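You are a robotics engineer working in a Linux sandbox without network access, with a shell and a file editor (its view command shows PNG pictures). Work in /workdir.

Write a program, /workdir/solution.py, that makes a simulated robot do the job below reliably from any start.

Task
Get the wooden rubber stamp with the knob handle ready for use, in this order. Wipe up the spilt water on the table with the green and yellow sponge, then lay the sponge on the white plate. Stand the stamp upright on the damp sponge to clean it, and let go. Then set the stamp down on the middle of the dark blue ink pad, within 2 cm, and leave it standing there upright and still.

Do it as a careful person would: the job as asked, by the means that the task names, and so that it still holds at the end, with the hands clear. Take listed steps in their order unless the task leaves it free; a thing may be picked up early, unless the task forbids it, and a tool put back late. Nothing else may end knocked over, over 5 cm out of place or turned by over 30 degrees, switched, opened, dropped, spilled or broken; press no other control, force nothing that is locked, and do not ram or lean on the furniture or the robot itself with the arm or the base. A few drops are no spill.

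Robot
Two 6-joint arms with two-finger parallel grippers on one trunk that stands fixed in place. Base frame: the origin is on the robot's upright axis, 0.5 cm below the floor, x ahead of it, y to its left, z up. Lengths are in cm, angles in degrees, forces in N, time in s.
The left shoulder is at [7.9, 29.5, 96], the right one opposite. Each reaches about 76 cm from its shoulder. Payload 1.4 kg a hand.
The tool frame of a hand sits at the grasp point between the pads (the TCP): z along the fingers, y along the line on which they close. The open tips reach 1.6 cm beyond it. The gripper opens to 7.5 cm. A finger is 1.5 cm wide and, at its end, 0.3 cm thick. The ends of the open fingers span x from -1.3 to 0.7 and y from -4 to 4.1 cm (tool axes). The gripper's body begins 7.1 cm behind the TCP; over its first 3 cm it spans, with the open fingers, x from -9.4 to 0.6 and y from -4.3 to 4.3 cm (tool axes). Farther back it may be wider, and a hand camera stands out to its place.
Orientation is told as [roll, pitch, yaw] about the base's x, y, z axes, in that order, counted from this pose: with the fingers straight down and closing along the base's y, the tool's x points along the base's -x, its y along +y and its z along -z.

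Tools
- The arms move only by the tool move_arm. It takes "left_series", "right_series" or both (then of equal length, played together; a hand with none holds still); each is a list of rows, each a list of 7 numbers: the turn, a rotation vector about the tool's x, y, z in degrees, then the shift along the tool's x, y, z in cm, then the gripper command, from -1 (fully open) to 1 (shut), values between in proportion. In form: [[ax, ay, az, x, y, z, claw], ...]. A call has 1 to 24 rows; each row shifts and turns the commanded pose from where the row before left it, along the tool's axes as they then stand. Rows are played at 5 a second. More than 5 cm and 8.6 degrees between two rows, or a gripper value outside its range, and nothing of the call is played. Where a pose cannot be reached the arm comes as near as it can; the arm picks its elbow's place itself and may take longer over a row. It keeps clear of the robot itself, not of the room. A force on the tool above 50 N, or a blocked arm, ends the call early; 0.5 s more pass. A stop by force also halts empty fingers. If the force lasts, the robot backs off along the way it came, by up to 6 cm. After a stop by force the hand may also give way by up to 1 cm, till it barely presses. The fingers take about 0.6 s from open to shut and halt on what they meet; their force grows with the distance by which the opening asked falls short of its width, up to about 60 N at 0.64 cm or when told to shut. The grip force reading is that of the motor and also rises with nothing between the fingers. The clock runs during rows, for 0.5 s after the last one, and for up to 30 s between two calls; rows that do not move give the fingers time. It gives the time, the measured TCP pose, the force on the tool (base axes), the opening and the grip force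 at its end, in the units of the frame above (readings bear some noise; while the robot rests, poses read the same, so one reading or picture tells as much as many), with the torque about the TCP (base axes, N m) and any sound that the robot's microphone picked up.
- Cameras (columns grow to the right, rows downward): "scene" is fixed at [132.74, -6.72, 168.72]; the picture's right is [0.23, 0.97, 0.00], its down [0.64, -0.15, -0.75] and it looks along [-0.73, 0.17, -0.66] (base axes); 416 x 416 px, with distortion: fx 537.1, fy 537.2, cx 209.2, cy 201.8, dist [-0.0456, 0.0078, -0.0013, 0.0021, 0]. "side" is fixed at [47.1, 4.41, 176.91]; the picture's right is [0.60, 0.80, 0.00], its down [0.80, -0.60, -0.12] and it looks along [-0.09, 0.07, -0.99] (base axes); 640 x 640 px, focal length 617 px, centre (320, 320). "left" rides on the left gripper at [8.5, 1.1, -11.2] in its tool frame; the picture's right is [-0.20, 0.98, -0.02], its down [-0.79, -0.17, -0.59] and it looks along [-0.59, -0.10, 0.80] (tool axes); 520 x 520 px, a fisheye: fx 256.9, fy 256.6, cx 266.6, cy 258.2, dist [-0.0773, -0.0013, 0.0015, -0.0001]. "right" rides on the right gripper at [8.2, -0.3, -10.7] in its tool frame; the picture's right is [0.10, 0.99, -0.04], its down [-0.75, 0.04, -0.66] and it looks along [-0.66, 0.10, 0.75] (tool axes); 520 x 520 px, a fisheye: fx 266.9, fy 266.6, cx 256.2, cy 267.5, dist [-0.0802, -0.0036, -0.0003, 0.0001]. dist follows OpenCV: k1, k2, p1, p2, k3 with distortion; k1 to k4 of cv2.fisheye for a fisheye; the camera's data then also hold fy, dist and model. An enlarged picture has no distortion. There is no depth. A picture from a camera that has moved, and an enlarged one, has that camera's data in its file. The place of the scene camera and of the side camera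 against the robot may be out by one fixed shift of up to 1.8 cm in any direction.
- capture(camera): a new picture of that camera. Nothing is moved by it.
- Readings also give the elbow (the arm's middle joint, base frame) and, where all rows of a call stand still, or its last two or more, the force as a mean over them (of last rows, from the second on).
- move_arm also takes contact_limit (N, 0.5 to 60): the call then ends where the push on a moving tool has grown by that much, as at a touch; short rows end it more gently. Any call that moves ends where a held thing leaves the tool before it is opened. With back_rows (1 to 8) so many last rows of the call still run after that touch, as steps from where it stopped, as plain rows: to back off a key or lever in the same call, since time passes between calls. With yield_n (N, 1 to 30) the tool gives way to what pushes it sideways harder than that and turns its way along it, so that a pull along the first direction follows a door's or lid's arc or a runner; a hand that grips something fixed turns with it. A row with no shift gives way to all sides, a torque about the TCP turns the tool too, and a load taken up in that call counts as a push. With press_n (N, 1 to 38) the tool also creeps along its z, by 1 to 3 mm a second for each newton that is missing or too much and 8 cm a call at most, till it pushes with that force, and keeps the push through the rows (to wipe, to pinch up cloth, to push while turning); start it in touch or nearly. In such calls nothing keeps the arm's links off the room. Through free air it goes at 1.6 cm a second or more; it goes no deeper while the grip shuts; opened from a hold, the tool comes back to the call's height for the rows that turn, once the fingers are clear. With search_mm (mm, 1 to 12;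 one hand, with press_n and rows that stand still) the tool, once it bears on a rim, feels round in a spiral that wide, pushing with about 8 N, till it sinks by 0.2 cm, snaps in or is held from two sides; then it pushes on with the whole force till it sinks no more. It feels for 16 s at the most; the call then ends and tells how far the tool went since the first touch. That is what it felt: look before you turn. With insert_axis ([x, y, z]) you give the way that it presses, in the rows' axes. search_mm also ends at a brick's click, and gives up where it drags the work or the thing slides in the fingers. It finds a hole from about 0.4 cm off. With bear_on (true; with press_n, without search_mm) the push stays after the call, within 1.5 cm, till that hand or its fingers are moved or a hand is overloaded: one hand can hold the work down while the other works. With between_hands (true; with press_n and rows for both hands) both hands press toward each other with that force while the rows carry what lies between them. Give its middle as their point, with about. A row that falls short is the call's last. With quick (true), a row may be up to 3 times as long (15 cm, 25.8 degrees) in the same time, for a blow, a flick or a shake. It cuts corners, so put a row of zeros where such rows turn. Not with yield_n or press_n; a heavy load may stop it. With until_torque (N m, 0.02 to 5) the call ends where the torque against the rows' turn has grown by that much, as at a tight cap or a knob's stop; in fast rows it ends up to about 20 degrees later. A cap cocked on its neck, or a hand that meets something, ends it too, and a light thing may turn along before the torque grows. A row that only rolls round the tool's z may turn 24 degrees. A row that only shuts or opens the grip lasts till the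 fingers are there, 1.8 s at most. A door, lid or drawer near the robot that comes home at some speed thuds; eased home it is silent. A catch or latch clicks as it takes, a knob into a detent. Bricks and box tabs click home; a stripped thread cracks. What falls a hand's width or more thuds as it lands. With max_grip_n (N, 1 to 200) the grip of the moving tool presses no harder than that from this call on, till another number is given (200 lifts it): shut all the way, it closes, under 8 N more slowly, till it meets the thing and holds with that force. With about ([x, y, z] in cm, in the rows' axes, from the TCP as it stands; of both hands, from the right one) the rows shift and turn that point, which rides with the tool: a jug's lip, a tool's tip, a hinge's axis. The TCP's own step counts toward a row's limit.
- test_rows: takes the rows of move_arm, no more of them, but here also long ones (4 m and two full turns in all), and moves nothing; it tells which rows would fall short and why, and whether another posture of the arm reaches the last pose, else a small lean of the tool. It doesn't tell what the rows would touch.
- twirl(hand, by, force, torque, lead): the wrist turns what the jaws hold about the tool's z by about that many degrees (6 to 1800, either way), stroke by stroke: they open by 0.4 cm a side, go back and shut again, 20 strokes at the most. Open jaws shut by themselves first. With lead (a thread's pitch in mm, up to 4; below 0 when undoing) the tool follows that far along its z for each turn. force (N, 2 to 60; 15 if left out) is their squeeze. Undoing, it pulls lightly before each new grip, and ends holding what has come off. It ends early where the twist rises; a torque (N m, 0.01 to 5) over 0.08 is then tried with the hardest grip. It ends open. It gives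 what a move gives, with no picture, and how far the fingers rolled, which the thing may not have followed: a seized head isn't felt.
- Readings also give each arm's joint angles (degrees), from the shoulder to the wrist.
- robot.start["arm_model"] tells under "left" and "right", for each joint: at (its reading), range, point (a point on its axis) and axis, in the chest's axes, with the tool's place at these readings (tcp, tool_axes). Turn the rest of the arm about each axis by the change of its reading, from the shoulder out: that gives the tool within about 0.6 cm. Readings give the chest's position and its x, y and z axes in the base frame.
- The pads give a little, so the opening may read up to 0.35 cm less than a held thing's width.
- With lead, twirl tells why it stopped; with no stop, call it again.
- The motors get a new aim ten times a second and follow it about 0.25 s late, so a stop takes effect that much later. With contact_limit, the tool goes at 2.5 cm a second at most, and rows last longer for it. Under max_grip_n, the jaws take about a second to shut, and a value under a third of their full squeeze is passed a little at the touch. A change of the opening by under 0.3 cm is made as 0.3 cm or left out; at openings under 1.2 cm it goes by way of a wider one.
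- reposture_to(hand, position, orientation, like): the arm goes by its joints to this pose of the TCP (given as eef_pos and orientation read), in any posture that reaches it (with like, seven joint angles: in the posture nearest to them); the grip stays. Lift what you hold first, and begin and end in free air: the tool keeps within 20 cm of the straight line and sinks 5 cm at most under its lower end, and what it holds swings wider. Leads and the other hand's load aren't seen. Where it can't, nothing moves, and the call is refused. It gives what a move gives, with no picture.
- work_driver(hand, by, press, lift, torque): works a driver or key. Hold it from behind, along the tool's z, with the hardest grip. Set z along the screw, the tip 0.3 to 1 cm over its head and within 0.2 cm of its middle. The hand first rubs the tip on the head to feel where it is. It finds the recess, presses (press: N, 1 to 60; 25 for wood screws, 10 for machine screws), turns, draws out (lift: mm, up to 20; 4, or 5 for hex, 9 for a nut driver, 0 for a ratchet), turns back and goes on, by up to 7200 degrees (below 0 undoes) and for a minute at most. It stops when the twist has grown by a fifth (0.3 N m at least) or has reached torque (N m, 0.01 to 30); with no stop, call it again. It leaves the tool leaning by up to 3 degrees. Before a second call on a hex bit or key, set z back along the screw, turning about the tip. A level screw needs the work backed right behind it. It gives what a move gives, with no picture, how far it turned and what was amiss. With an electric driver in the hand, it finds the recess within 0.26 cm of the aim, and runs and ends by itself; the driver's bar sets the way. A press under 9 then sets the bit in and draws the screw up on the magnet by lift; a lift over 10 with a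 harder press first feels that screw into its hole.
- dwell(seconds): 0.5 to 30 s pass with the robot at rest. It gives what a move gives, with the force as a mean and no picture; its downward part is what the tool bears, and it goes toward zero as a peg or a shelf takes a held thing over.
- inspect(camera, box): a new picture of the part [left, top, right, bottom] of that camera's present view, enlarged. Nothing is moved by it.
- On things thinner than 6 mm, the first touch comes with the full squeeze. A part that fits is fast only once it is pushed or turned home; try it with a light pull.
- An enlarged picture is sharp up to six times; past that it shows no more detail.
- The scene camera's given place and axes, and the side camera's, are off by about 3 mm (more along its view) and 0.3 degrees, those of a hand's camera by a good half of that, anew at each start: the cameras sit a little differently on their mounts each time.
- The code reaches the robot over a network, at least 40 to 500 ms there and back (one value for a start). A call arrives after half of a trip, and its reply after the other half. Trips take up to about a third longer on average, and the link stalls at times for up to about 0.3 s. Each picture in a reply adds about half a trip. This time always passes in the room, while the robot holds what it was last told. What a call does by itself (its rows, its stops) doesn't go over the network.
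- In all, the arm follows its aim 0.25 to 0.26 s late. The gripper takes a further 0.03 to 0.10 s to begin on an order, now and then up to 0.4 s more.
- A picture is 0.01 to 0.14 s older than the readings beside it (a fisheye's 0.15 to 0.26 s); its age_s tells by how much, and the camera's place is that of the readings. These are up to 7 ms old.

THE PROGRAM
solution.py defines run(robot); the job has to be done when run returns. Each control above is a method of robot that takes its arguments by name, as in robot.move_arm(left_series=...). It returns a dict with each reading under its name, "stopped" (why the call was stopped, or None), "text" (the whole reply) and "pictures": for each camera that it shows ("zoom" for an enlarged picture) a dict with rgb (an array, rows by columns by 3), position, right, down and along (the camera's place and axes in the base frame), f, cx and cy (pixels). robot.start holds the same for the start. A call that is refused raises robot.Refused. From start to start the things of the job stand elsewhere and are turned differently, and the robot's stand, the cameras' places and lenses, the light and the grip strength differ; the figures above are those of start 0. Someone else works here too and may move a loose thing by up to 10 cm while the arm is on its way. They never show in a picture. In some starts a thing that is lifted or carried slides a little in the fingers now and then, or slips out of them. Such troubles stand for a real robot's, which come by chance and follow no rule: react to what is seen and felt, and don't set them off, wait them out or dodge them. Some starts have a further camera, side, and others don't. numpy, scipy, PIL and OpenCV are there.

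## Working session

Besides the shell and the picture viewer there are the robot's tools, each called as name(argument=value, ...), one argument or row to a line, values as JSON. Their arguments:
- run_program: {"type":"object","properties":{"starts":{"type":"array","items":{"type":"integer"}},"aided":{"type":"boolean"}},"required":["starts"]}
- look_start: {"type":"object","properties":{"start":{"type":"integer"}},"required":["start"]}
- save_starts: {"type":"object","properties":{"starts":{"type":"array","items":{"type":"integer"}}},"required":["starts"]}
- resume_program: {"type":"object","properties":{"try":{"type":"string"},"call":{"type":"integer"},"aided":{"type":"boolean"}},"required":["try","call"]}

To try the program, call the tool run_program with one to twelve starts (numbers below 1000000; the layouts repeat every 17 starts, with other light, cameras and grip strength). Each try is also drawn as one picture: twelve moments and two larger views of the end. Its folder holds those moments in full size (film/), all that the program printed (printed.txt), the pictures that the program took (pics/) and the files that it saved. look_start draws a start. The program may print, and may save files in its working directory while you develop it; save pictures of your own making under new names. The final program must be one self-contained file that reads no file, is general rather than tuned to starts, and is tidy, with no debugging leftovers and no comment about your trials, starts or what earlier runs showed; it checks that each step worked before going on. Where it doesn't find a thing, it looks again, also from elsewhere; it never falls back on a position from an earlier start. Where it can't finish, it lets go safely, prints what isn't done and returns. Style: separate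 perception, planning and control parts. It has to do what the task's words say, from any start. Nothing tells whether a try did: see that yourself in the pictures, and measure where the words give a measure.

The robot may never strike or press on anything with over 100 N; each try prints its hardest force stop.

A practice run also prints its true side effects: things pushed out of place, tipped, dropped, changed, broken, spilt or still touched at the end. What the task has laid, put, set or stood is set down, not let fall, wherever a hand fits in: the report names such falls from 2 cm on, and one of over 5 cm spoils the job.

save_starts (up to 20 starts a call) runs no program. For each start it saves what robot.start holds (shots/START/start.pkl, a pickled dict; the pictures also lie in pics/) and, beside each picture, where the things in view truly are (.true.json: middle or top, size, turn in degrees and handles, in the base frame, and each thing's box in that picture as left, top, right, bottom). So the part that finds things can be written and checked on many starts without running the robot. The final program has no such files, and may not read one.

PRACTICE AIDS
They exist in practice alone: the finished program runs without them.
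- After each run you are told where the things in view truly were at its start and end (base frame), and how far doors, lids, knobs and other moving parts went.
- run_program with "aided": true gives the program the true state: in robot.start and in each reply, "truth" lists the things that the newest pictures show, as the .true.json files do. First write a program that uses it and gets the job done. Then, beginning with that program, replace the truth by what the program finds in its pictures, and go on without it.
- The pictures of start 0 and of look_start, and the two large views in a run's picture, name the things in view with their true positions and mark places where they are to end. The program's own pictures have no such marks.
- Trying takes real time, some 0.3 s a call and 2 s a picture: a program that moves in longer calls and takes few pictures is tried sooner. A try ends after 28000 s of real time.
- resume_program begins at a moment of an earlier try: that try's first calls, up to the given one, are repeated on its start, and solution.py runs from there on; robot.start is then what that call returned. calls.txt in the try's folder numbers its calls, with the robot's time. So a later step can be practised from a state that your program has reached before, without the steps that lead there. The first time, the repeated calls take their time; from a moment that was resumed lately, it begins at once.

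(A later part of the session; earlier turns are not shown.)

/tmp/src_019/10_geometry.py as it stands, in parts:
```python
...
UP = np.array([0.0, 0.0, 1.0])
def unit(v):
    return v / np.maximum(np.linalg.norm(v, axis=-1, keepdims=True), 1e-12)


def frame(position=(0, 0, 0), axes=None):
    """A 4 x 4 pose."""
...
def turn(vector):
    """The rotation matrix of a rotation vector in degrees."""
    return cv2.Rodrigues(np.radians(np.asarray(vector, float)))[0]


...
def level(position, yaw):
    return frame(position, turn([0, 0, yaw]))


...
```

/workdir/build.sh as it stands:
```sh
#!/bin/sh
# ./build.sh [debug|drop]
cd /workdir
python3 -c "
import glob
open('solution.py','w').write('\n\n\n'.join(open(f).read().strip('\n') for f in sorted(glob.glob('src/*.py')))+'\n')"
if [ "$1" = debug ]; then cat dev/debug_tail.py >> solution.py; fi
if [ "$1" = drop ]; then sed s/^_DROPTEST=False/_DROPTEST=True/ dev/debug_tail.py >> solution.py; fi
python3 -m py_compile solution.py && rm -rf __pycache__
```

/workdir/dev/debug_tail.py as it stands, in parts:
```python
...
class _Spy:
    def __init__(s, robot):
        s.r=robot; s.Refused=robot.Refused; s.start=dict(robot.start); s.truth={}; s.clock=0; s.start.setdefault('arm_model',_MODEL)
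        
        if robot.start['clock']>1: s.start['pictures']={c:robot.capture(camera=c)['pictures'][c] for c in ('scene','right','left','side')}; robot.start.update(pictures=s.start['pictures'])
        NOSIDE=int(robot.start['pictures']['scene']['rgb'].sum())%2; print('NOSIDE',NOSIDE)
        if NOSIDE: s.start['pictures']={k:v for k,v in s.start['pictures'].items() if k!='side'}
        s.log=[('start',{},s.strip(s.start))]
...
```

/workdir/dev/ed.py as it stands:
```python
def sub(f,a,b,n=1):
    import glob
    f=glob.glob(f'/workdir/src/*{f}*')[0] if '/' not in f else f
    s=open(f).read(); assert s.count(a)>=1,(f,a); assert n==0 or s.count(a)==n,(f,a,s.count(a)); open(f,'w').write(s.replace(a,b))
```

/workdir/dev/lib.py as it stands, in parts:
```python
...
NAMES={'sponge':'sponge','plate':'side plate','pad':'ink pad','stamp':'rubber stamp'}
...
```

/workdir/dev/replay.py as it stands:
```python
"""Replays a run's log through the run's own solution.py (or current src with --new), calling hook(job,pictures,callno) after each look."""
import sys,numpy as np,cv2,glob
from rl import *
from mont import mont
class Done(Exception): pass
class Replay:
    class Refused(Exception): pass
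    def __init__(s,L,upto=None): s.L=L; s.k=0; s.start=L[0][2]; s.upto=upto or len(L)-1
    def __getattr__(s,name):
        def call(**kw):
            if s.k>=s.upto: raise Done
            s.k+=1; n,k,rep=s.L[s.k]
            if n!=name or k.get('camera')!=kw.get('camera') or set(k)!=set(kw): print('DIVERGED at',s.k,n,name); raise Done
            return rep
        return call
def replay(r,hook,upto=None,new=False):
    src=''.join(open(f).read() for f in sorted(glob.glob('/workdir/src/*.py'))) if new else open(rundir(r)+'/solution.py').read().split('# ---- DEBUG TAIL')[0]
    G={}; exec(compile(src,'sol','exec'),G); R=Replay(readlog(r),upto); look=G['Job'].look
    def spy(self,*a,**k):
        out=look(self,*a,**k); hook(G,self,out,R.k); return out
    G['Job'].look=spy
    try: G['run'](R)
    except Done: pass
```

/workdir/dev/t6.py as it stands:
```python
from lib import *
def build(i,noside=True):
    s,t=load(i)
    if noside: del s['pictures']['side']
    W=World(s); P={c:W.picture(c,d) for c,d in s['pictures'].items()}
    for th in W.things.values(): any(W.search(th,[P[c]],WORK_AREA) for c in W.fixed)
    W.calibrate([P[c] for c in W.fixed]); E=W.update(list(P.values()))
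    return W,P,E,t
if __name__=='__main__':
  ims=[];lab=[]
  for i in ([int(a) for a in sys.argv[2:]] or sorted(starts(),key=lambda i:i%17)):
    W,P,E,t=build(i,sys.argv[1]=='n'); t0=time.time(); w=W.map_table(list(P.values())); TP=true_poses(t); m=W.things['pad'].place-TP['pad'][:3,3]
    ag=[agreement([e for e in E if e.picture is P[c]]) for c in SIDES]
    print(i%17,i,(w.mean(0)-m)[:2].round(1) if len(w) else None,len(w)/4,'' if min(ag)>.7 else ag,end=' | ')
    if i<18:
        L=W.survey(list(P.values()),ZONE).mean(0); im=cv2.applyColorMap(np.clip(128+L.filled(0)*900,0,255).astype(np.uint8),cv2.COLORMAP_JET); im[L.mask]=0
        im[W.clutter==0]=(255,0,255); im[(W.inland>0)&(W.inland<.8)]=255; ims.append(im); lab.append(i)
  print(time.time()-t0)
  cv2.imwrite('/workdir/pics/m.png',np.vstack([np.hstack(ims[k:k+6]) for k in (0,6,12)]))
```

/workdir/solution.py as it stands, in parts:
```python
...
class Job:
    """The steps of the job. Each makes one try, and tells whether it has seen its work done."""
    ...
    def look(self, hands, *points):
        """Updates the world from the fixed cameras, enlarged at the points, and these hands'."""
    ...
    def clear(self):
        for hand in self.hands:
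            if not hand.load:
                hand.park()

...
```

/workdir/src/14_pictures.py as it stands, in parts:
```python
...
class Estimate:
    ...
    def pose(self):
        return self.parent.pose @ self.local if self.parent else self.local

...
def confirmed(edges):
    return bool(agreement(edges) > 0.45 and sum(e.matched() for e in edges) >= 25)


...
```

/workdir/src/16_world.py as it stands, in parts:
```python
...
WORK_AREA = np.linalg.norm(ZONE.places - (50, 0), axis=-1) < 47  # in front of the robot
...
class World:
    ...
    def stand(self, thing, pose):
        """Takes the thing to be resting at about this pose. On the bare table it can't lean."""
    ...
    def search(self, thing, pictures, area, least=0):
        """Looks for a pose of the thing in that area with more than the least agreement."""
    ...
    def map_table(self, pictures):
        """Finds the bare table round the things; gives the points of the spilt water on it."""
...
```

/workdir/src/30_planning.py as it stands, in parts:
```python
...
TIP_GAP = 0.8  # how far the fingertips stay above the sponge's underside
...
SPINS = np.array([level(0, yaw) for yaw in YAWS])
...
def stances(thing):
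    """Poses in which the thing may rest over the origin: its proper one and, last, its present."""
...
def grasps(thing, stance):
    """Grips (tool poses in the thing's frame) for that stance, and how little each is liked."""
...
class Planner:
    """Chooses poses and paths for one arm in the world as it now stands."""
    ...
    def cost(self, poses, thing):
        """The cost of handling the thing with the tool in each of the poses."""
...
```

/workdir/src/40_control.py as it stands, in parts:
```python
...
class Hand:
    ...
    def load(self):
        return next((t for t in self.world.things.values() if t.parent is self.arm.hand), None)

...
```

```bash
cd /workdir && python dev/scan.py 027; for s in 408 415; do echo == $s; grep -v -E "^\s+look [0-9]+: pla [0-9.]+ \| pad [0-9.]+ \| spo [0-9.]+ \| sta [0-9.]+ cpu" runs/027_start$s/debug.txt | grep -v -E "creep|wipe>move|raise_aim|no hand" | sed -E 's/_edge_take>_spy_take>//; s/><genexpr>//; s/_spy_sd>//; s/ e\[[^]]*\]//; s/ F\[[^]]*\]//; s/ cpu.*//' | cut -c1-170; done
```

```text
027_start311 1 lookcpu 14 stops 0 +r W0/1.00 - +l - +l -
027_start408 1 lookcpu 28 stops 1 +l - spotilt90@43 +l W0/1.00 -
027_start410 1 lookcpu 31 stops 1 +r - spotilt90@43 +r W0/1.00 - +l - +r - +l -
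027_start415 1 lookcpu 28 stops 4 +l staMOVED68.7@48 statilt90@48 statilt90@56 - staMOVED68.7@65 staMOVED65.6@74 staMOVED4.4@79 statilt90@79 +l statilt90@86 staMOVED69.3@91 W0/1.00 - +r -
027_start421 0 lookcpu 18 stops 1 +r W0/1.00 - +r - +r -
027_start423 1 lookcpu 24 stops 1 +l W0/1.00 - +r - +r - +r - +r -
== 408
NOSIDE 1
9 t6 l survey>clear>park>travel n7 p[ 21.5   32.46 100.52] T25 o7.5 g0.1 
11 t8 r survey>clear>park>travel n7 p[ 20.75 -33.37  99.97] T21 o7.5 g0.1 
offset [ 1.18  0.14 -0.86] table 76.49321869345727 [76.5, 77.9] [0.98 0.99 1.   1.  ]
   look 14: pla 0.95 [ 0.1 -0.1  0. ] z0.0 tilt 0/0 | pad 0.85 [-0.1  0.1 -0. ] z0.0 tilt 0/0 | spo 0.86 [-0. -0. -0.] z0.0 tilt 0/ | sta 0.95 [0. 0. 0.] z0.0 tilt 0/0
Trying EDGE -0.58 9
16 t16 l wipe>take>travel n17 p[40.13 -2.03 86.63] T49 o7.5 g0.0 
20 t19 l wipe>take>move n6 p[40.76 -3.14 83.41] T49 o7.5 g0.0 
37 t40 l wipe>take>grip n6 p[41.29 -4.46 80.18] T50 o5.01 g0.1 
Trying again: the fingers have missed the sponge
39 t43 l recover>let_go>grip n6 p[41.32 -4.52 80.2 ] T50 o7.5 g0.1 
40 t45 l recover>let_go>move n8 p[39.99 -3.1  86.59] T49 o7.5 g0.0 
   look 43: pla 0.88 | pad 0.88 | spo 0.67 [-0.1 -0.1  0. ] z0.0 tilt 90/ | sta 0.93
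45 t56 l recover>lay_flat>clear>park>travel n17 p[ 22.09  32.8  100.36] T26 o7.5 g0.1 
47 t61 l recover>lay_flat>travel n18 p[42.52 -3.99 88.14] T19 o7.5 g0.0 
53 t70 l recover>lay_flat>move n12 p[39.09 -7.9  83.64] T19 o7.5 g0.1 
54 t73 l recover>lay_flat>let_go>move n8 p[38.54 -7.2  89.43] T19 o7.5 g0.0 
56 t78 l wipe>find>clear>park>travel n18 p[ 22.26  32.72 100.03] T26 o7.5 g0.1 
   look 60: pla 0.96 | pad 0.82 | spo 0.94 [-0.2 -0.1 -0. ] z0.0 tilt 0/ | sta 0.94
62 t85 l wipe>take>travel n18 p[36.82 -6.2  86.63] T49 o7.5 g0.0 
66 t88 l wipe>take>move n6 p[37.75 -7.36 83.39] T49 o7.5 g0.0 
77 t101 l wipe>take>grip n6 p[38.76 -8.26 80.59] T49 o4.96 g4.8 stopped in row 6 (left hand): the held thing left the tool; the commanded pose is now the measured one
78 t102 l wipe>take>grip n2 p[38.76 -8.26 80.59] T50 o4.96 g4.9 
   look 82: pla 0.79 | pad 0.88 | spo* 0.69 [-0.1 -0.1  0. ] z2.5 tilt 1/ | sta 0.91
84 t110 l wipe>travel n16 p[29.14 14.83 82.35] T46 o4.93 g4.9 
   look 87: pla 0.72 | pad 0.88 | spo* 0.70 [-0.2 -0.  -0. ] z2.0 tilt 2/ | sta 0.86
   look 98: pla 0.75 | pad 0.88 | spo* 0.72 [-0.2  0.  -0. ] z3.2 tilt 1/ | sta 0.86
100 t141 l wipe>carry>travel n15 p[51.97 19.   83.86] T44 o4.93 g4.7 
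101 t145 l wipe>carry>travel n15 p[67.57  3.27 84.66] T50 o4.93 g4.6 
   look 105: pla 0.90 | pad 0.74 | spo* 0.69 [ 0.  0. -0.] z3.7 tilt 1/ | sta 0.88
   water left 0 shown 1.0 puddle [28.22 22.23 75.63] 36.0
107 t149 l set_down>carry>travel n3 p[67.67  3.41 84.53] T49 o4.93 g4.7 
   look 110: pla 0.91 | pad 0.88 | spo* 0.73 [ 0.  -0.  -0.1] z3.6 tilt 0/ | sta 0.00
111 t154 l set_down>move n4 p[67.79  3.58 83.49] T49 o4.93 g4.7 
   look 116: pla 0.93 [ 0.1 -0.1  0. ] z0.0 tilt 0/0 | pad 0.88 | spo* 0.74 [ 0.   0.  -0.1] z1.7 tilt 0/ | sta 0.00
Trying again: the sponge doesn't sit well on the plate
   look 122: pla 0.90 | pad 0.77 | spo* 0.73 [-0.   0.  -0.2] z2.6 tilt 2/ | sta 0.89
124 t170 l set_down>carry>put_aside>_spy_sd>set_down>carry>travel n13 p[52.9   7.04 90.52] T49 o4.93 g4.7 
125 t173 l set_down>carry>put_aside>_spy_sd>set_down>carry>travel n13 p[39.54 -0.33 83.76] T50 o4.93 g5.0 
   look 128: pla 0.81 | pad 0.88 | spo* 0.68 [-0.2 -0.1 -0.1] z3.1 tilt 0/ | sta 0.96
129 t176 l set_down>carry>put_aside>_spy_sd>set_down>move n4 p[38.94 -0.38 82.17] T50 o4.93 g4.6 
   look 136: pla 0.84 | pad 0.88 | spo* 0.72 [-0.  -0.1  0.1] z0.0 tilt 0/ | sta 0.88
137 t184 l set_down>carry>put_aside>_spy_sd>set_down>let_go>grip n6 p[38.82 -0.58 80.28] T50 o7.45 g0.0 
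138 t186 l set_down>carry>put_aside>_spy_sd>set_down>let_go>move n8 p[37.43  0.71 86.53] T50 o7.45 g0.0 
140 t191 l set_down>carry>put_aside>_spy_sd>set_down>park>travel n17 p[22.4  33.16 99.76] T26 o7.45 g0.0 
Trying again: the sponge can't be brought on as it was held
== 415
NOSIDE 1
9 t5 l survey>clear>park>travel n9 p[ 21.98  33.03 100.96] T26 o7.5 g0.0 
11 t8 r survey>clear>park>travel n10 p[ 21.62 -32.95 100.35] T23 o7.5 g0.2 
offset [-1.21  0.1  -0.59] table 76.89968654696362 [76.9, 78.3] [1.02 1.   1.   0.99]
   look 14: pla 0.91 [-0.  -0.  -0.1] z0.0 tilt 0/0 | pad 0.91 [ 0.1 -0.  -0. ] z0.0 tilt 0/0 | spo 0.96 [-0.  0.  0.] z0.0 tilt 0/ | sta 0.95 [0. 0. 0.] z0.0 tilt 0/0
Trying EDGE 0.58 9
16 t15 l wipe>take>travel n18 p[ 30.78 -10.28  86.69] T5 o7.5 g0.0 
20 t18 l wipe>take>move n6 p[ 30.53 -10.36  83.  ] T5 o7.5 g0.1 
37 t34 l wipe>take>grip n6 p[ 31.14 -10.16  79.07] T5 o5.33 g6.0 stopped in row 5 (left hand): the held thing left the tool; the commanded pose is now the measured one
38 t35 l wipe>take>grip n2 p[ 31.09 -10.2   79.12] T5 o4.99 g6.6 stopped in row 2 (left hand): the held thing left the tool; the commanded pose is now the measured one
39 t36 l wipe>take>grip n2 p[ 31.07 -10.19  79.12] T5 o4.99 g6.8 
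   look 43: pla 0.95 | pad 0.86 | spo* 0.84 [-0.1  0.1  0. ] z2.3 tilt 3/ | sta 0.94
45 t42 l wipe>set_down>carry>travel n11 p[38.34 -2.62 81.24] T7 o4.99 g5.7 
   look 48: pla 0.93 | pad 0.91 | spo* 0.71 [0.1 0.1 0.1] z2.2 tilt 0/ | sta 0.67 [68.7 -0.  -2.4] z0.0 tilt 90/0
49 t48 l wipe>set_down>move n3 p[38.44 -2.85 80.78] T5 o4.99 g6.2 
   look 56: pla 0.93 | pad 0.90 | spo* 0.74 [ 0.2  0.  -0.2] z-0.3 tilt 1/ | sta 0.69 [68.7 -0.  -2.4] z0.0 tilt 90/0
58 t58 l wipe>set_down>let_go>grip n6 p[38.45 -2.79 78.84] T5 o7.5 g0.0 
59 t60 l wipe>set_down>let_go>move n8 p[38.24 -2.42 84.93] T5 o7.5 g0.1 
61 t65 l wipe>set_down>park>travel n17 p[ 22.84  33.16 100.43] T26 o7.5 g0.2 
   look 65: pla 0.90 | pad 0.91 | spo 0.90 | sta 0.94 [-0.  0.  0.] z0.0 tilt 0/0
67 t72 l wipe>take>travel n17 p[38.82 -2.94 86.5 ] T5 o7.5 g0.1 
71 t75 l wipe>take>move n6 p[38.98 -3.19 83.3 ] T5 o7.5 g0.1 
   look 74: pla 0.93 | pad 0.92 | spo 0.94 | sta 0.50 [65.6  1.3  0. ] z0.0 tilt 0/0
   look 79: pla 0.93 | pad 0.91 | spo 0.90 | sta 0.68 [68.8 -0.6 -2.4] z0.0 tilt 90/0
81 t86 l wipe>take>grip n6 p[38.43 -3.22 79.13] T5 o4.87 g6.3 stopped in row 6 (left hand): the held thing left the tool; the commanded pose is now the measured one
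82 t87 l wipe>take>grip n2 p[38.44 -3.13 79.15] T5 o4.87 g6.3 
   look 86: pla 0.93 | pad 0.91 | spo* 0.76 [-0.1  0.1  0.1] z2.3 tilt 3/ | sta 0.67 [69.2 -0.6 -2.4] z0.0 tilt 90/0
88 t97 l wipe>travel n18 p[26.71 22.77 81.61] T6 o4.87 g5.7 
   look 91: pla 0.83 | pad 0.88 | spo* 0.59 [-0.1  0.2  0. ] z2.3 tilt 1/ | sta 0.84 [-0.1  0.   0. ] z0.0 tilt 0/0
   look 102: pla 0.84 | pad 0.88 | spo* 0.66 [-0.   0.1  0.1] z3.5 tilt 2/ | sta 0.92 [ 0.1 -0.1  0. ] z0.0 tilt 0/0
104 t128 l wipe>carry>travel n19 p[38.89 -2.53 82.16] T6 o4.9 g6.2 
   look 108: pla 0.92 | pad 0.90 | spo* 0.85 [-0.   0.1  0. ] z2.9 tilt 0/ | sta 0.83
   water left 0 shown 1.0 puddle [24.95 18.23 76.31] 43.5
110 t131 l set_down>carry>travel n3 p[38.93 -2.88 82.13] T7 o4.9 g6.5 
   look 113: pla 0.89 | pad 0.92 | spo* 0.77 [-0.   0.1 -0. ] z2.8 tilt 0/ | sta 0.00
114 t133 l set_down>move n4 p[39.18 -3.12 81.17] T7 o4.9 g6.2 
   look 120: pla 0.89 | pad 0.90 | spo* 0.77 [-0.  -0.   0.1] z0.1 tilt 0/ | sta 0.00
121 t140 l set_down>let_go>grip n6 p[38.77 -3.01 78.88] T7 o7.47 g0.1 
122 t142 l set_down>let_go>move n8 p[38.6  -2.75 84.86] T7 o7.47 g0.1 
124 t146 l set_down>park>travel n17 p[ 22.9   33.04 100.13] T27 o7.47 g0.1 
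130 t152 r take>travel n16 p[40.   -1.17 86.79] T11 o7.5 g0.1 
134 t156 r take>move n6 p[40.08 -0.93 83.28] T11 o7.5 g0.1 
144 t166 r take>grip n6 p[39.54 -0.7  79.43] T10 o4.84 g6.3 stopped in row 6 (right hand): the held thing left the tool; the commanded pose is now the measured one
145 t167 r take>grip n2 p[39.53 -0.7  79.42] T11 o4.84 g5.9 
   look 149: pla 0.92 | pad 0.88 | spo* 0.81 [-0.1  0.1  0. ] z2.1 tilt 2/ | sta 0.00
151 t174 r set_down>carry>travel n15 p[ 46.43 -20.59  82.16] T13 o4.84 g5.5 
   look 154: pla 0.95 | pad 0.75 | spo* 0.81 [-0.1  0.  -0.2] z2.5 tilt 1/ | sta 0.82
155 t176 r set_down>move n3 p[ 47.   -20.4   82.02] T12 o4.84 g5.6 
   look 162: pla 0.90 | pad 0.70 | spo* 0.82 [-0.1 -0.  -0.2] z0.5 tilt 0/ | sta 0.85
163 t183 r set_down>let_go>grip n6 p[ 46.82 -20.56  79.83] T12 o7.47 g0.0 
164 t186 r set_down>let_go>move n8 p[ 46.07 -20.64  85.84] T13 o7.47 g0.0 
166 t189 r set_down>park>travel n13 p[ 21.92 -33.04  99.44] T24 o7.47 g0.0 
```

```bash
cd /workdir/dev && export OMP_NUM_THREADS=1 && (python ov.py 27_415 48 86 91 | tail -3) & cd /workdir/dev; cat > t37.py <<'EOF'
from t6 import *
W,P,E,t=build(0,False); W.map_table(list(P.values())); pl,pad,sp,st=W.things.values(); a=W.arms['left']; p=Planner(W,a)
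base=(a.kinematics.base+a.error[6:])*[1,1,0]; way=unit(np.array([65.4,-21.2,0]))
for r in range(62,79,2):
    W.stand(pl,level(base+r*way+W.table*UP,0)); out=[]
    g,d=grasps(sp,stances(sp)[0]); poses=frame(pl.top)@SPINS@stances(sp)[0]; c=p.cost(poses@g[:,None],sp).min(1)+d
    keep=sp.pose; W.stand(sp,level(pl.top,-20)); g2,d2=grasps(st,stances(st)[0]); g2=g2[:10];d2=d2[:10]; poses=frame(sp.top)@SPINS@stances(st)[0]; c2=p.cost(poses@g2[:,None],st).min(1); W.stand(sp,keep)
    print(r,c[:len(c)//2][-8:].round(0),c2[-5:].round(0))
for i in range(17):
    t=load(i)[1]; print(i,*[f"{n[:3]} {min(np.hypot(t[k]['centre'][0]-6,t[k]['centre'][1]-y) for y in (30,-30)):.0f}" for n,k in NAMES.items()],end=' | ')
EOF
python t37.py; wait
```

```text
62 [inf inf inf inf inf  6.  4.  4.] [0. 0. 0. 0. 0.]
64 [inf inf inf inf inf inf  7.  4.] [1. 0. 0. 0. 0.]
66 [inf inf inf inf inf inf inf  7.] [inf  1.  0.  0.  0.]
68 [inf inf inf inf inf inf inf inf] [inf inf  1.  0.  0.]
70 [inf inf inf inf inf inf inf inf] [inf inf inf  2.  0.]
72 [inf inf inf inf inf inf inf inf] [inf inf inf inf  3.]
74 [inf inf inf inf inf inf inf inf] [inf inf inf inf inf]
76 [inf inf inf inf inf inf inf inf] [inf inf inf inf inf]
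78 [inf inf inf inf inf inf inf inf] [inf inf inf inf inf]
0 spo 45 pla 66 pad 52 sta 50 | 1 spo 42 pla 53 pad 61 sta 37 | 2 spo 35 pla 54 pad 68 sta 50 | 3 spo 43 pla 54 pad 59 sta 44 | 4 spo 42 pla 57 pad 67 sta 50 | 5 spo 36 pla 55 pad 53 sta 50 | 6 spo 35 pla 42 pad 61 sta 41 | 7 spo 34 pla 41 pad 48 sta 32 | 8 spo 39 pla 44 pad 56 sta 45 | 9 spo 48 pla 54 pad 61 sta 42 | 10 spo 39 pla 44 pad 54 sta 38 | 11 spo 40 pla 52 pad 51 sta 44 | 12 spo 31 pla 55 pad 50 sta 37 | 13 spo 43 pla 62 pad 57 sta 48 | 14 spo 47 pla 49 pad 51 sta 51 | 15 spo 53 pla 28 pad 43 sta 67 | 16 spo 38 pla 49 pad 59 sta 46 | 79 left corr [0.02 0.   0.  ] 0.2 err [-0.27  0.01  0.41  4.75 -0.44 -2.15  0.71  0.5  -0.65]
86 left corr [-0.04 -0.06 -0.05] 0.2 err [-0.27  0.03  0.43  4.68 -0.64 -2.1   0.7   0.49 -0.66]
91 left corr [ 0.12 -0.26 -0.06] 0.6 err [-0.27 -0.02  0.31  4.61 -0.46 -1.59  0.68  0.25 -0.77]
```

View /workdir/pics/m.png

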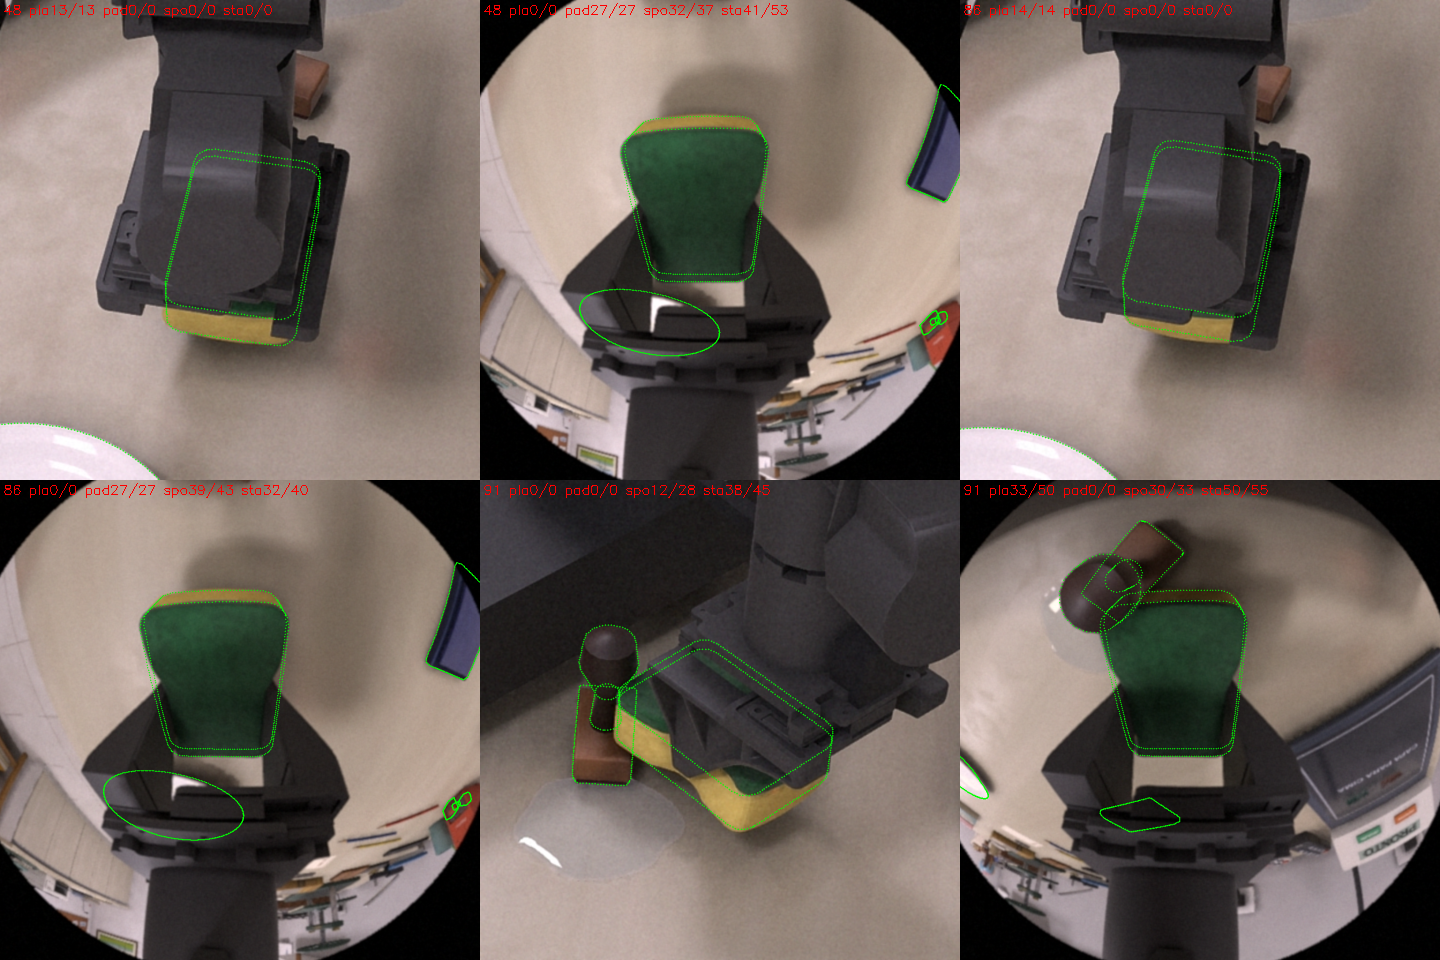

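```bash
cd /workdir/dev && cat > /tmp/e.py <<'EOF'
import sys; sys.path.insert(0,'/workdir/dev')
from ed import sub
sub('pictures','''def adjust(edges, nodes, slack):
''','''def hidden(edges):
    """Whether too little of the outline is in view to tell that the thing has gone."""
    return sum(e.expected for e in edges) < 50


def adjust(edges, nodes, slack):
''')
sub('world','''        """Finds a standing thing: where it was, or else round there, or at first anywhere."""
''','''        """Finds a standing thing: where it was, or else round there, or at first anywhere.

        One that is merely hidden keeps its place, unless it plainly shows close by.
        """
''')
sub('world','''        if not confirmed(edges):
            self.stand(thing, former)
            self.search(thing, pictures, (distance < 13) | (WORK_AREA & (self.clutter > 0)))
''','''        if not confirmed(edges):
            self.stand(thing, former)
            free = WORK_AREA & (self.clutter > 0) & (self.outside < 16)
            if thing.sure and hidden(edges):
                self.search(thing, pictures, (distance < 13) & free, 0.6)
            else:
                self.search(thing, pictures, (distance < 13) | free)
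''')
sub('world','''            hidden = sum(e.expected for e in edges) < 50
            thing.sure = confirmed(edges) or (thing.sure and hidden)
''','''            thing.sure = confirmed(edges) or (thing.sure and hidden(edges))
''')
sub('planning','''    """Grips (tool poses in the thing's frame) for that stance, and how little each is liked."""
''','''    """Grips (tool poses in the thing's frame) for that stance, and how little each is liked.

    A shallow grip takes the sponge nearer to one end, for reach, or a fallen stamp higher up.
    """
''')
sub('planning','''        choices = product((0, 180), (-12, 0, 10, 20, 28, 35, 40, 45), [0])
''','''        choices = [*product((0, 180), (-12, 0, 10, 20, 28, 35, 40, 45), [0]),
                   *product((0, 180), (45, 50, 55), [2])]
''')
sub('planning','''            place = (TIP_GAP + reach) * UP
            dislike.append(((tilt - 8) / 25) ** 2)
''','''            place = turn([0, 0, yaw]) @ [-shallowness, 0, TIP_GAP + reach]
            dislike.append(((tilt - 8) / 25) ** 2 + 2.5 * shallowness)
''')
EOF
python /tmp/e.py; sed -i 's/c\[:len(c)\/\/2\]\[-8:\]/c[[6,7,16,17,18]]/; /^for i in range(17)/,$d' t37.py; cat >> t37.py <<'EOF'
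print('pick',p.cost(sp.pose@g,sp).round(1))
EOF
export OMP_NUM_THREADS=1; python t37.py; (timeout 540 python sim.py plain 0 > /tmp/a.txt 2>&1 & timeout 540 python sim.py move 1 > /tmp/b.txt 2>&1; wait); cut -c1-200 /tmp/a.txt; awk -F'|' '{split($1,a," "); print a[1],$2,$3}' /tmp/b.txt | cut -c1-160
```

```text
62 [ 4.  4.  9. 10. 13.] [0. 0. 0. 0. 0.]
64 [ 7.  4.  9. 10. 13.] [1. 0. 0. 0. 0.]
66 [inf  7. 10. 10. 13.] [inf  1.  0.  0.  0.]
68 [inf inf 13. 10. 13.] [inf inf  1.  0.  0.]
70 [inf inf inf inf 14.] [inf inf inf  2.  0.]
72 [inf inf inf inf inf] [inf inf inf inf  3.]
74 [inf inf inf inf inf] [inf inf inf inf inf]
76 [inf inf inf inf inf] [inf inf inf inf inf]
78 [inf inf inf inf inf] [inf inf inf inf inf]
pick [inf inf inf inf inf inf inf inf inf inf 0.  0.  0.  0.  0.  0.  inf inf inf 0.  0.6 inf]
0 l+spo45 -45@0.6 l+sta50 -50@3.8 l+sta50 -50@1.4 | room 1.2 spare 4 top 5 calls 61 cpu 8 | ok
1 r+spo28 -28@0.6 r+sta55 -55@3.8 l+sta65 -65@1.4 | room 1.0 spare 5 top 5 calls 65 cpu 9 | ok
2 r+spo28 -28@0.6 l+sta20 -20@0.0 r+sta30 -30@3.8 l+sta65 -65@1.4 | room 0.9 spare 4 top 5 calls 78 cpu 11 | ok
3 r+spo28 -28@0.6 l+sta60 -60@3.8 l+sta60 -60@1.4 | room 1.4 spare 8 top 5 calls 65 cpu 9 | ok
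4 l+spo0 -0@0.0 r+spo28 -28@0.6 l+sta20 -20@0.0 r+sta30 -30@3.8 r+sta65 -65@1.4 | room 0.8 spare 12 top 5 calls 93 cpu 12 | ok
5 r+spo28 -28@0.6 l+sta60 -60@3.8 l+sta60 -60@1.4 | room 1.3 spare 9 top 5 calls 64 cpu 9 | ok
6 l+spo0 -0@0.0 r+spo10 -10@0.6 r+sta50 -50@3.8 r+sta45 -45@1.4 | room 1.2 spare 6 top 5 calls 78 cpu 10 | ok
7 l+spo0 -0@0.0 r+spo10 -10@0.6 r+sta10 -10@3.8 l+sta50 -50@1.4 | room 0.3 spare 5 top 5 calls 79 cpu 10 | ok
8 l+spo0 -0@0.0 r+spo10 -10@0.6 l+sta45 -45@3.8 r+sta45 -45@1.4 | room 1.2 spare 11 top 5 calls 77 cpu 11 | ok
9 r+spo28 -28@0.6 r+sta60 -60@3.8 r+sta65 -65@1.4 | room 1.3 spare 3 top 5 calls 65 cpu 10 | ok
10 r+spo40 -40@0.6 r+sta38 -38@3.8 l+sta55 -55@1.4 | room 1.1 spare 4 top 5 calls 64 cpu 10 | ok
11 l+spo0 -0@0.0 r+spo20 -20@0.6 r+sta38 -38@3.8 r+sta38 -38@1.4 | room 1.2 spare 3 top 5 calls 77 cpu 10 | ok
12 r+spo28 -28@0.6 l+sta55 -55@3.8 l+sta55 -55@1.4 | room 1.3 spare 6 top 5 calls 65 cpu 10 | ok
13 r+spo40 -40@0.6 r+sta60 -60@3.8 r+sta50 -50@1.4 | room 1.3 spare 5 top 5 calls 63 cpu 10 | ok
14 r+spo35 -35@0.6 r+sta38 -38@3.8 l+sta55 -55@1.4 | room 1.1 spare 7 top 5 calls 62 cpu 9 | ok
15 l+spo28 -28@0.0 r+spo12 -12@0.6 r+sta55 -55@0.0 r+sta10 -10@3.8 r+sta10 -10@1.4 | room 1.1 spare 9 top 5 calls 92 cpu 12 | ok
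16 r+spo28 -28@0.6 l+sta38 -38@3.8 l+sta45 -45@1.4 | room 0.9 spare 9 top 5 calls 61 cpu 10 | ok
0  room 1.3 spare 4 top 5 calls 63 cpu 9   ok
1  room 0.9 spare 8 top 5 calls 94 cpu 13   ok
2  room 1.1 spare 6 top 5 calls 62 cpu 9   ok
3  room 1.2 spare 7 top 5 calls 62 cpu 9   ok
4  room 0.9 spare 3 top 5 calls 62 cpu 9   ok
5  room 1.1 spare 6 top 5 calls 77 cpu 11   ok
6  room 1.2 spare 6 top 5 calls 77 cpu 9   ok
7  room 1.0 spare 1 top 5 calls 93 cpu 13   ok
8  room 1.3 spare 10 top 5 calls 79 cpu 11   ok
9  room 1.2 spare 10 top 5 calls 65 cpu 10   ok
10  room 1.0 spare 4 top 5 calls 62 cpu 9   ok
11  room 1.2 spare 10 top 5 calls 77 cpu 11   ok
12  room 0.8 spare 4 top 5 calls 124 cpu 19   ok
13  room 9.0 spare 5 top 0 calls 2 cpu 14   no hand can take the sponge to its place; STOPPED: NO HAND CAN TAKE THE SPONGE TO ITS PLACE. 
14  room 1.0 spare 7 top 5 calls 77 cpu 12   ok
15  room 1.0 spare 8 top 5 calls 62 cpu 10   ok
16  room 0.8 spare 5 top 5 calls 61 cpu 11   ok
```

```bash
cd /workdir && grep "^13 " /tmp/b.txt | cut -c1-150; cat > dev/nowater_tail.py <<'EOF'

def _survey(self):
    self.clear(); self.world.map_table(self.look(self.hands)); return True
Job.survey=_survey; Job.wipe=lambda self: True
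EOF
sed -i "s/for c in ('scene','right','left','side')}/for c in ('scene','right','left')}/" dev/debug_tail.py; ./build.sh debug && cat dev/nowater_tail.py >> solution.py && python -c "import runpy;runpy.run_path('solution.py');print('ok')"
```

```text
13 move plate[74. -6.] move pad[50. 11.] move sponge[31. -1.] move stamp[47. 20.] | room 9.0 spare 5 top 0 calls 2 cpu 14 | no hand can take the spong
ok
```

resume_program(
  try="027_start408",
  call=140,
)

```text
start 408: the program ran to its end; ended at 374 s after 162 calls; force stops 0; side effects: none; picture: runs/028_start408/film.png
truly, at the start (base frame, cm): sponge middle [41.7, -2.6, 78.1]; side plate middle [66.9, 4.4, 77.4], turned 18.0 degrees; rubber stamp middle [51.0, 8.8, 80.4], turned 69.0 degrees; ink pad middle [57.5, 28.9, 77.2], turned -173.0 degrees; pedestal pen drawer middle [35.2, 35.4, 55.3], slid to 5.59 (shut 0.0, open 38.0); television remote three button middle [60.0, 54.9, 79.0], slid to -0.0 (shut 0.0, open 0.2); loan scanner middle [38.7, 58.9, 93.7], turned -39.0 degrees; television remote back button middle [62.0, 53.9, 79.0], slid to -0.0 (shut 0.0, open 0.2); loan scanner return button middle [48.8, 65.2, 82.2], slid to -0.0 (shut 0.0, open 0.3); television remote one button middle [61.1, 57.2, 79.0], slid to -0.0 (shut 0.0, open 0.2); air conditioner remote turbo button middle [68.1, 48.7, 79.0], slid to -0.0 (shut 0.0, open 0.2)
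truly, at the end (base frame, cm): sponge middle [71.6, 8.7, 78.7]; side plate middle [71.4, 8.8, 77.4], turned 18.0 degrees; rubber stamp middle [57.7, 29.0, 81.8], turned 89.0 degrees; ink pad middle [57.7, 28.9, 77.2], turned -174.0 degrees; loan scanner middle [38.7, 58.9, 93.7], turned -39.0 degrees
truly, parts that move: pedestal pen drawer slides from 0 (shut) to 380 (open) mm: 55.9 at the start, 55.9 to 55.9 on the way, 55.9 at the end; television remote three button slides from 0 (shut) to 2 (open) mm: -0 at the start, -0 to -0 on the way, -0 at the end; television remote back button slides from 0 (shut) to 2 (open) mm: -0 at the start, -0 to -0 on the way, -0 at the end; loan scanner return button slides from 0 (shut) to 3 (open) mm: -0 at the start, -0 to -0 on the way, -0 at the end; television remote one button slides from 0 (shut) to 2 (open) mm: -0 at the start, -0 to -0 on the way, -0 at the end; air conditioner remote turbo button slides from 0 (shut) to 2 (open) mm: -0 at the start, -0 to -0 on the way, -0 at the end; pedestal bindery drawer slides from 0 (shut) to 380 (open) mm: 69.1 at the start, 69.1 to 69.1 on the way, 69.1 at the end; label printer print button slides from 0 (shut) to 3 (open) mm: -0 at the start, -0 to -0 on the way, -0 at the end
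NOSIDE 0 | Trying again: the stamp has turned in the fingers | Done
```

```bash
cd /workdir && python dev/scan.py 028; grep -v -E "^\s+look [0-9]+: pla [0-9.]+ \| pad [0-9.]+ \| spo [0-9.]+ \| sta [0-9.]+ cpu" runs/028_start408/debug.txt | grep -E "look|grip|Trying" | sed -E 's/_spy_take>//; s/><genexpr>//; s/_spy_sd>//; s/ e\[[^]]*\]//; s/ F\[[^]]*\]//; s/ cpu.*//' | cut -c1-150; ./build.sh debug
```

```text
028_start408 0 lookcpu 21 stops 1 +l - +l - +l sta*tilt16@123 sta*tilt19@128 sta*tilt19@133 -
   look 10: pla 0.95 [72.6  9.  76.5] z0.0 tilt 0/ | pad 0.87 [58.6 29.3 76.3] z0.0 tilt 0/ | spo 0.93 [40.1  1.  77.2] z0.0 tilt 0/ | sta 0.94 [52.2 
26 t216 l take>grip n6 p[37.53  0.43 80.68] T54 o4.87 g5.1 stopped in row 6 (left hand): the held thing left the tool; the commanded pose is now the m
27 t217 l take>grip n2 p[37.52  0.41 80.71] T55 o4.87 g5.0 
   look 31: pla 0.83 | pad 0.88 | spo* 0.69 [39.9  0.9 80. ] z2.7 tilt 0/ | sta 0.92
   look 37: pla 0.89 | pad 0.84 | spo* 0.64 [72.5  8.  81.3] z4.0 tilt 1/ | sta 0.89
   look 47: pla 0.78 | pad 0.85 | spo* 0.67 [72.8  8.9 77.8] z0.5 tilt 0/ | sta 0.89
49 t242 l set_down>let_go>grip n6 p[70.19  9.03 81.35] T54 o7.48 g0.1 
70 t272 l take>grip n6 p[51.1   7.82 83.63] T65 o2.74 g60.2 
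   look 74: pla 0.81 | pad 0.73 | spo 0.61 [72.6  9.  77.5] z0.1 tilt 2/ | sta* 0.89 [51.7  9.1 81.9] z2.2 tilt 2/
   look 79: pla 0.87 | pad 0.83 | spo 0.86 [72.6  8.9 77.8] z0.6 tilt 0/ | sta* 0.89 [72.2  8.4 85.9] z6.1 tilt 6/
   look 91: pla 0.85 | pad 0.88 | spo 0.79 [73.   8.9 77.9] z0.6 tilt 1/ | sta* 0.88 [72.8  9.  83.4] z3.7 tilt 4/
93 t299 l set_down>let_go>grip n6 p[71.83  8.54 87.84] T71 o7.5 g0.1 
   look 100: pla 0.91 | pad 0.87 | spo 0.75 | sta 0.82 [73.   9.3 83.3] z3.7 tilt 1/
118 t332 l take>grip n6 p[71.85  8.58 87.33] T63 o2.74 g59.3 
   look 123: pla 0.86 | pad 0.86 | spo 0.90 | sta* 0.77 [71.5  9.7 86.3] z6.6 tilt 16/
   look 128: pla 0.82 | pad 0.87 | spo 0.70 | sta* 0.94 [59.5 28.6 83.3] z3.5 tilt 19/
Trying again: the stamp has turned in the fingers
   look 133: pla 0.83 | pad 0.84 | spo 0.71 | sta* 0.93 [59.5 28.6 83.4] z3.5 tilt 19/
   look 138: pla 0.68 | pad 0.91 | spo 0.60 | sta* 0.90 [58.  29.1 82.4] z2.7 tilt 2/
   look 146: pla 0.67 | pad 0.80 | spo 0.57 | sta* 0.84 [59.  29.5 81.1] z1.3 tilt 5/
147 t363 l set_down>let_go>grip n6 p[57.83 29.32 84.75] T64 o7.5 g0.0 
   look 154: pla 0.88 | pad 0.80 | spo 0.81 | sta 0.91 [58.8 29.3 80.9] z1.4 tilt 0/
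```

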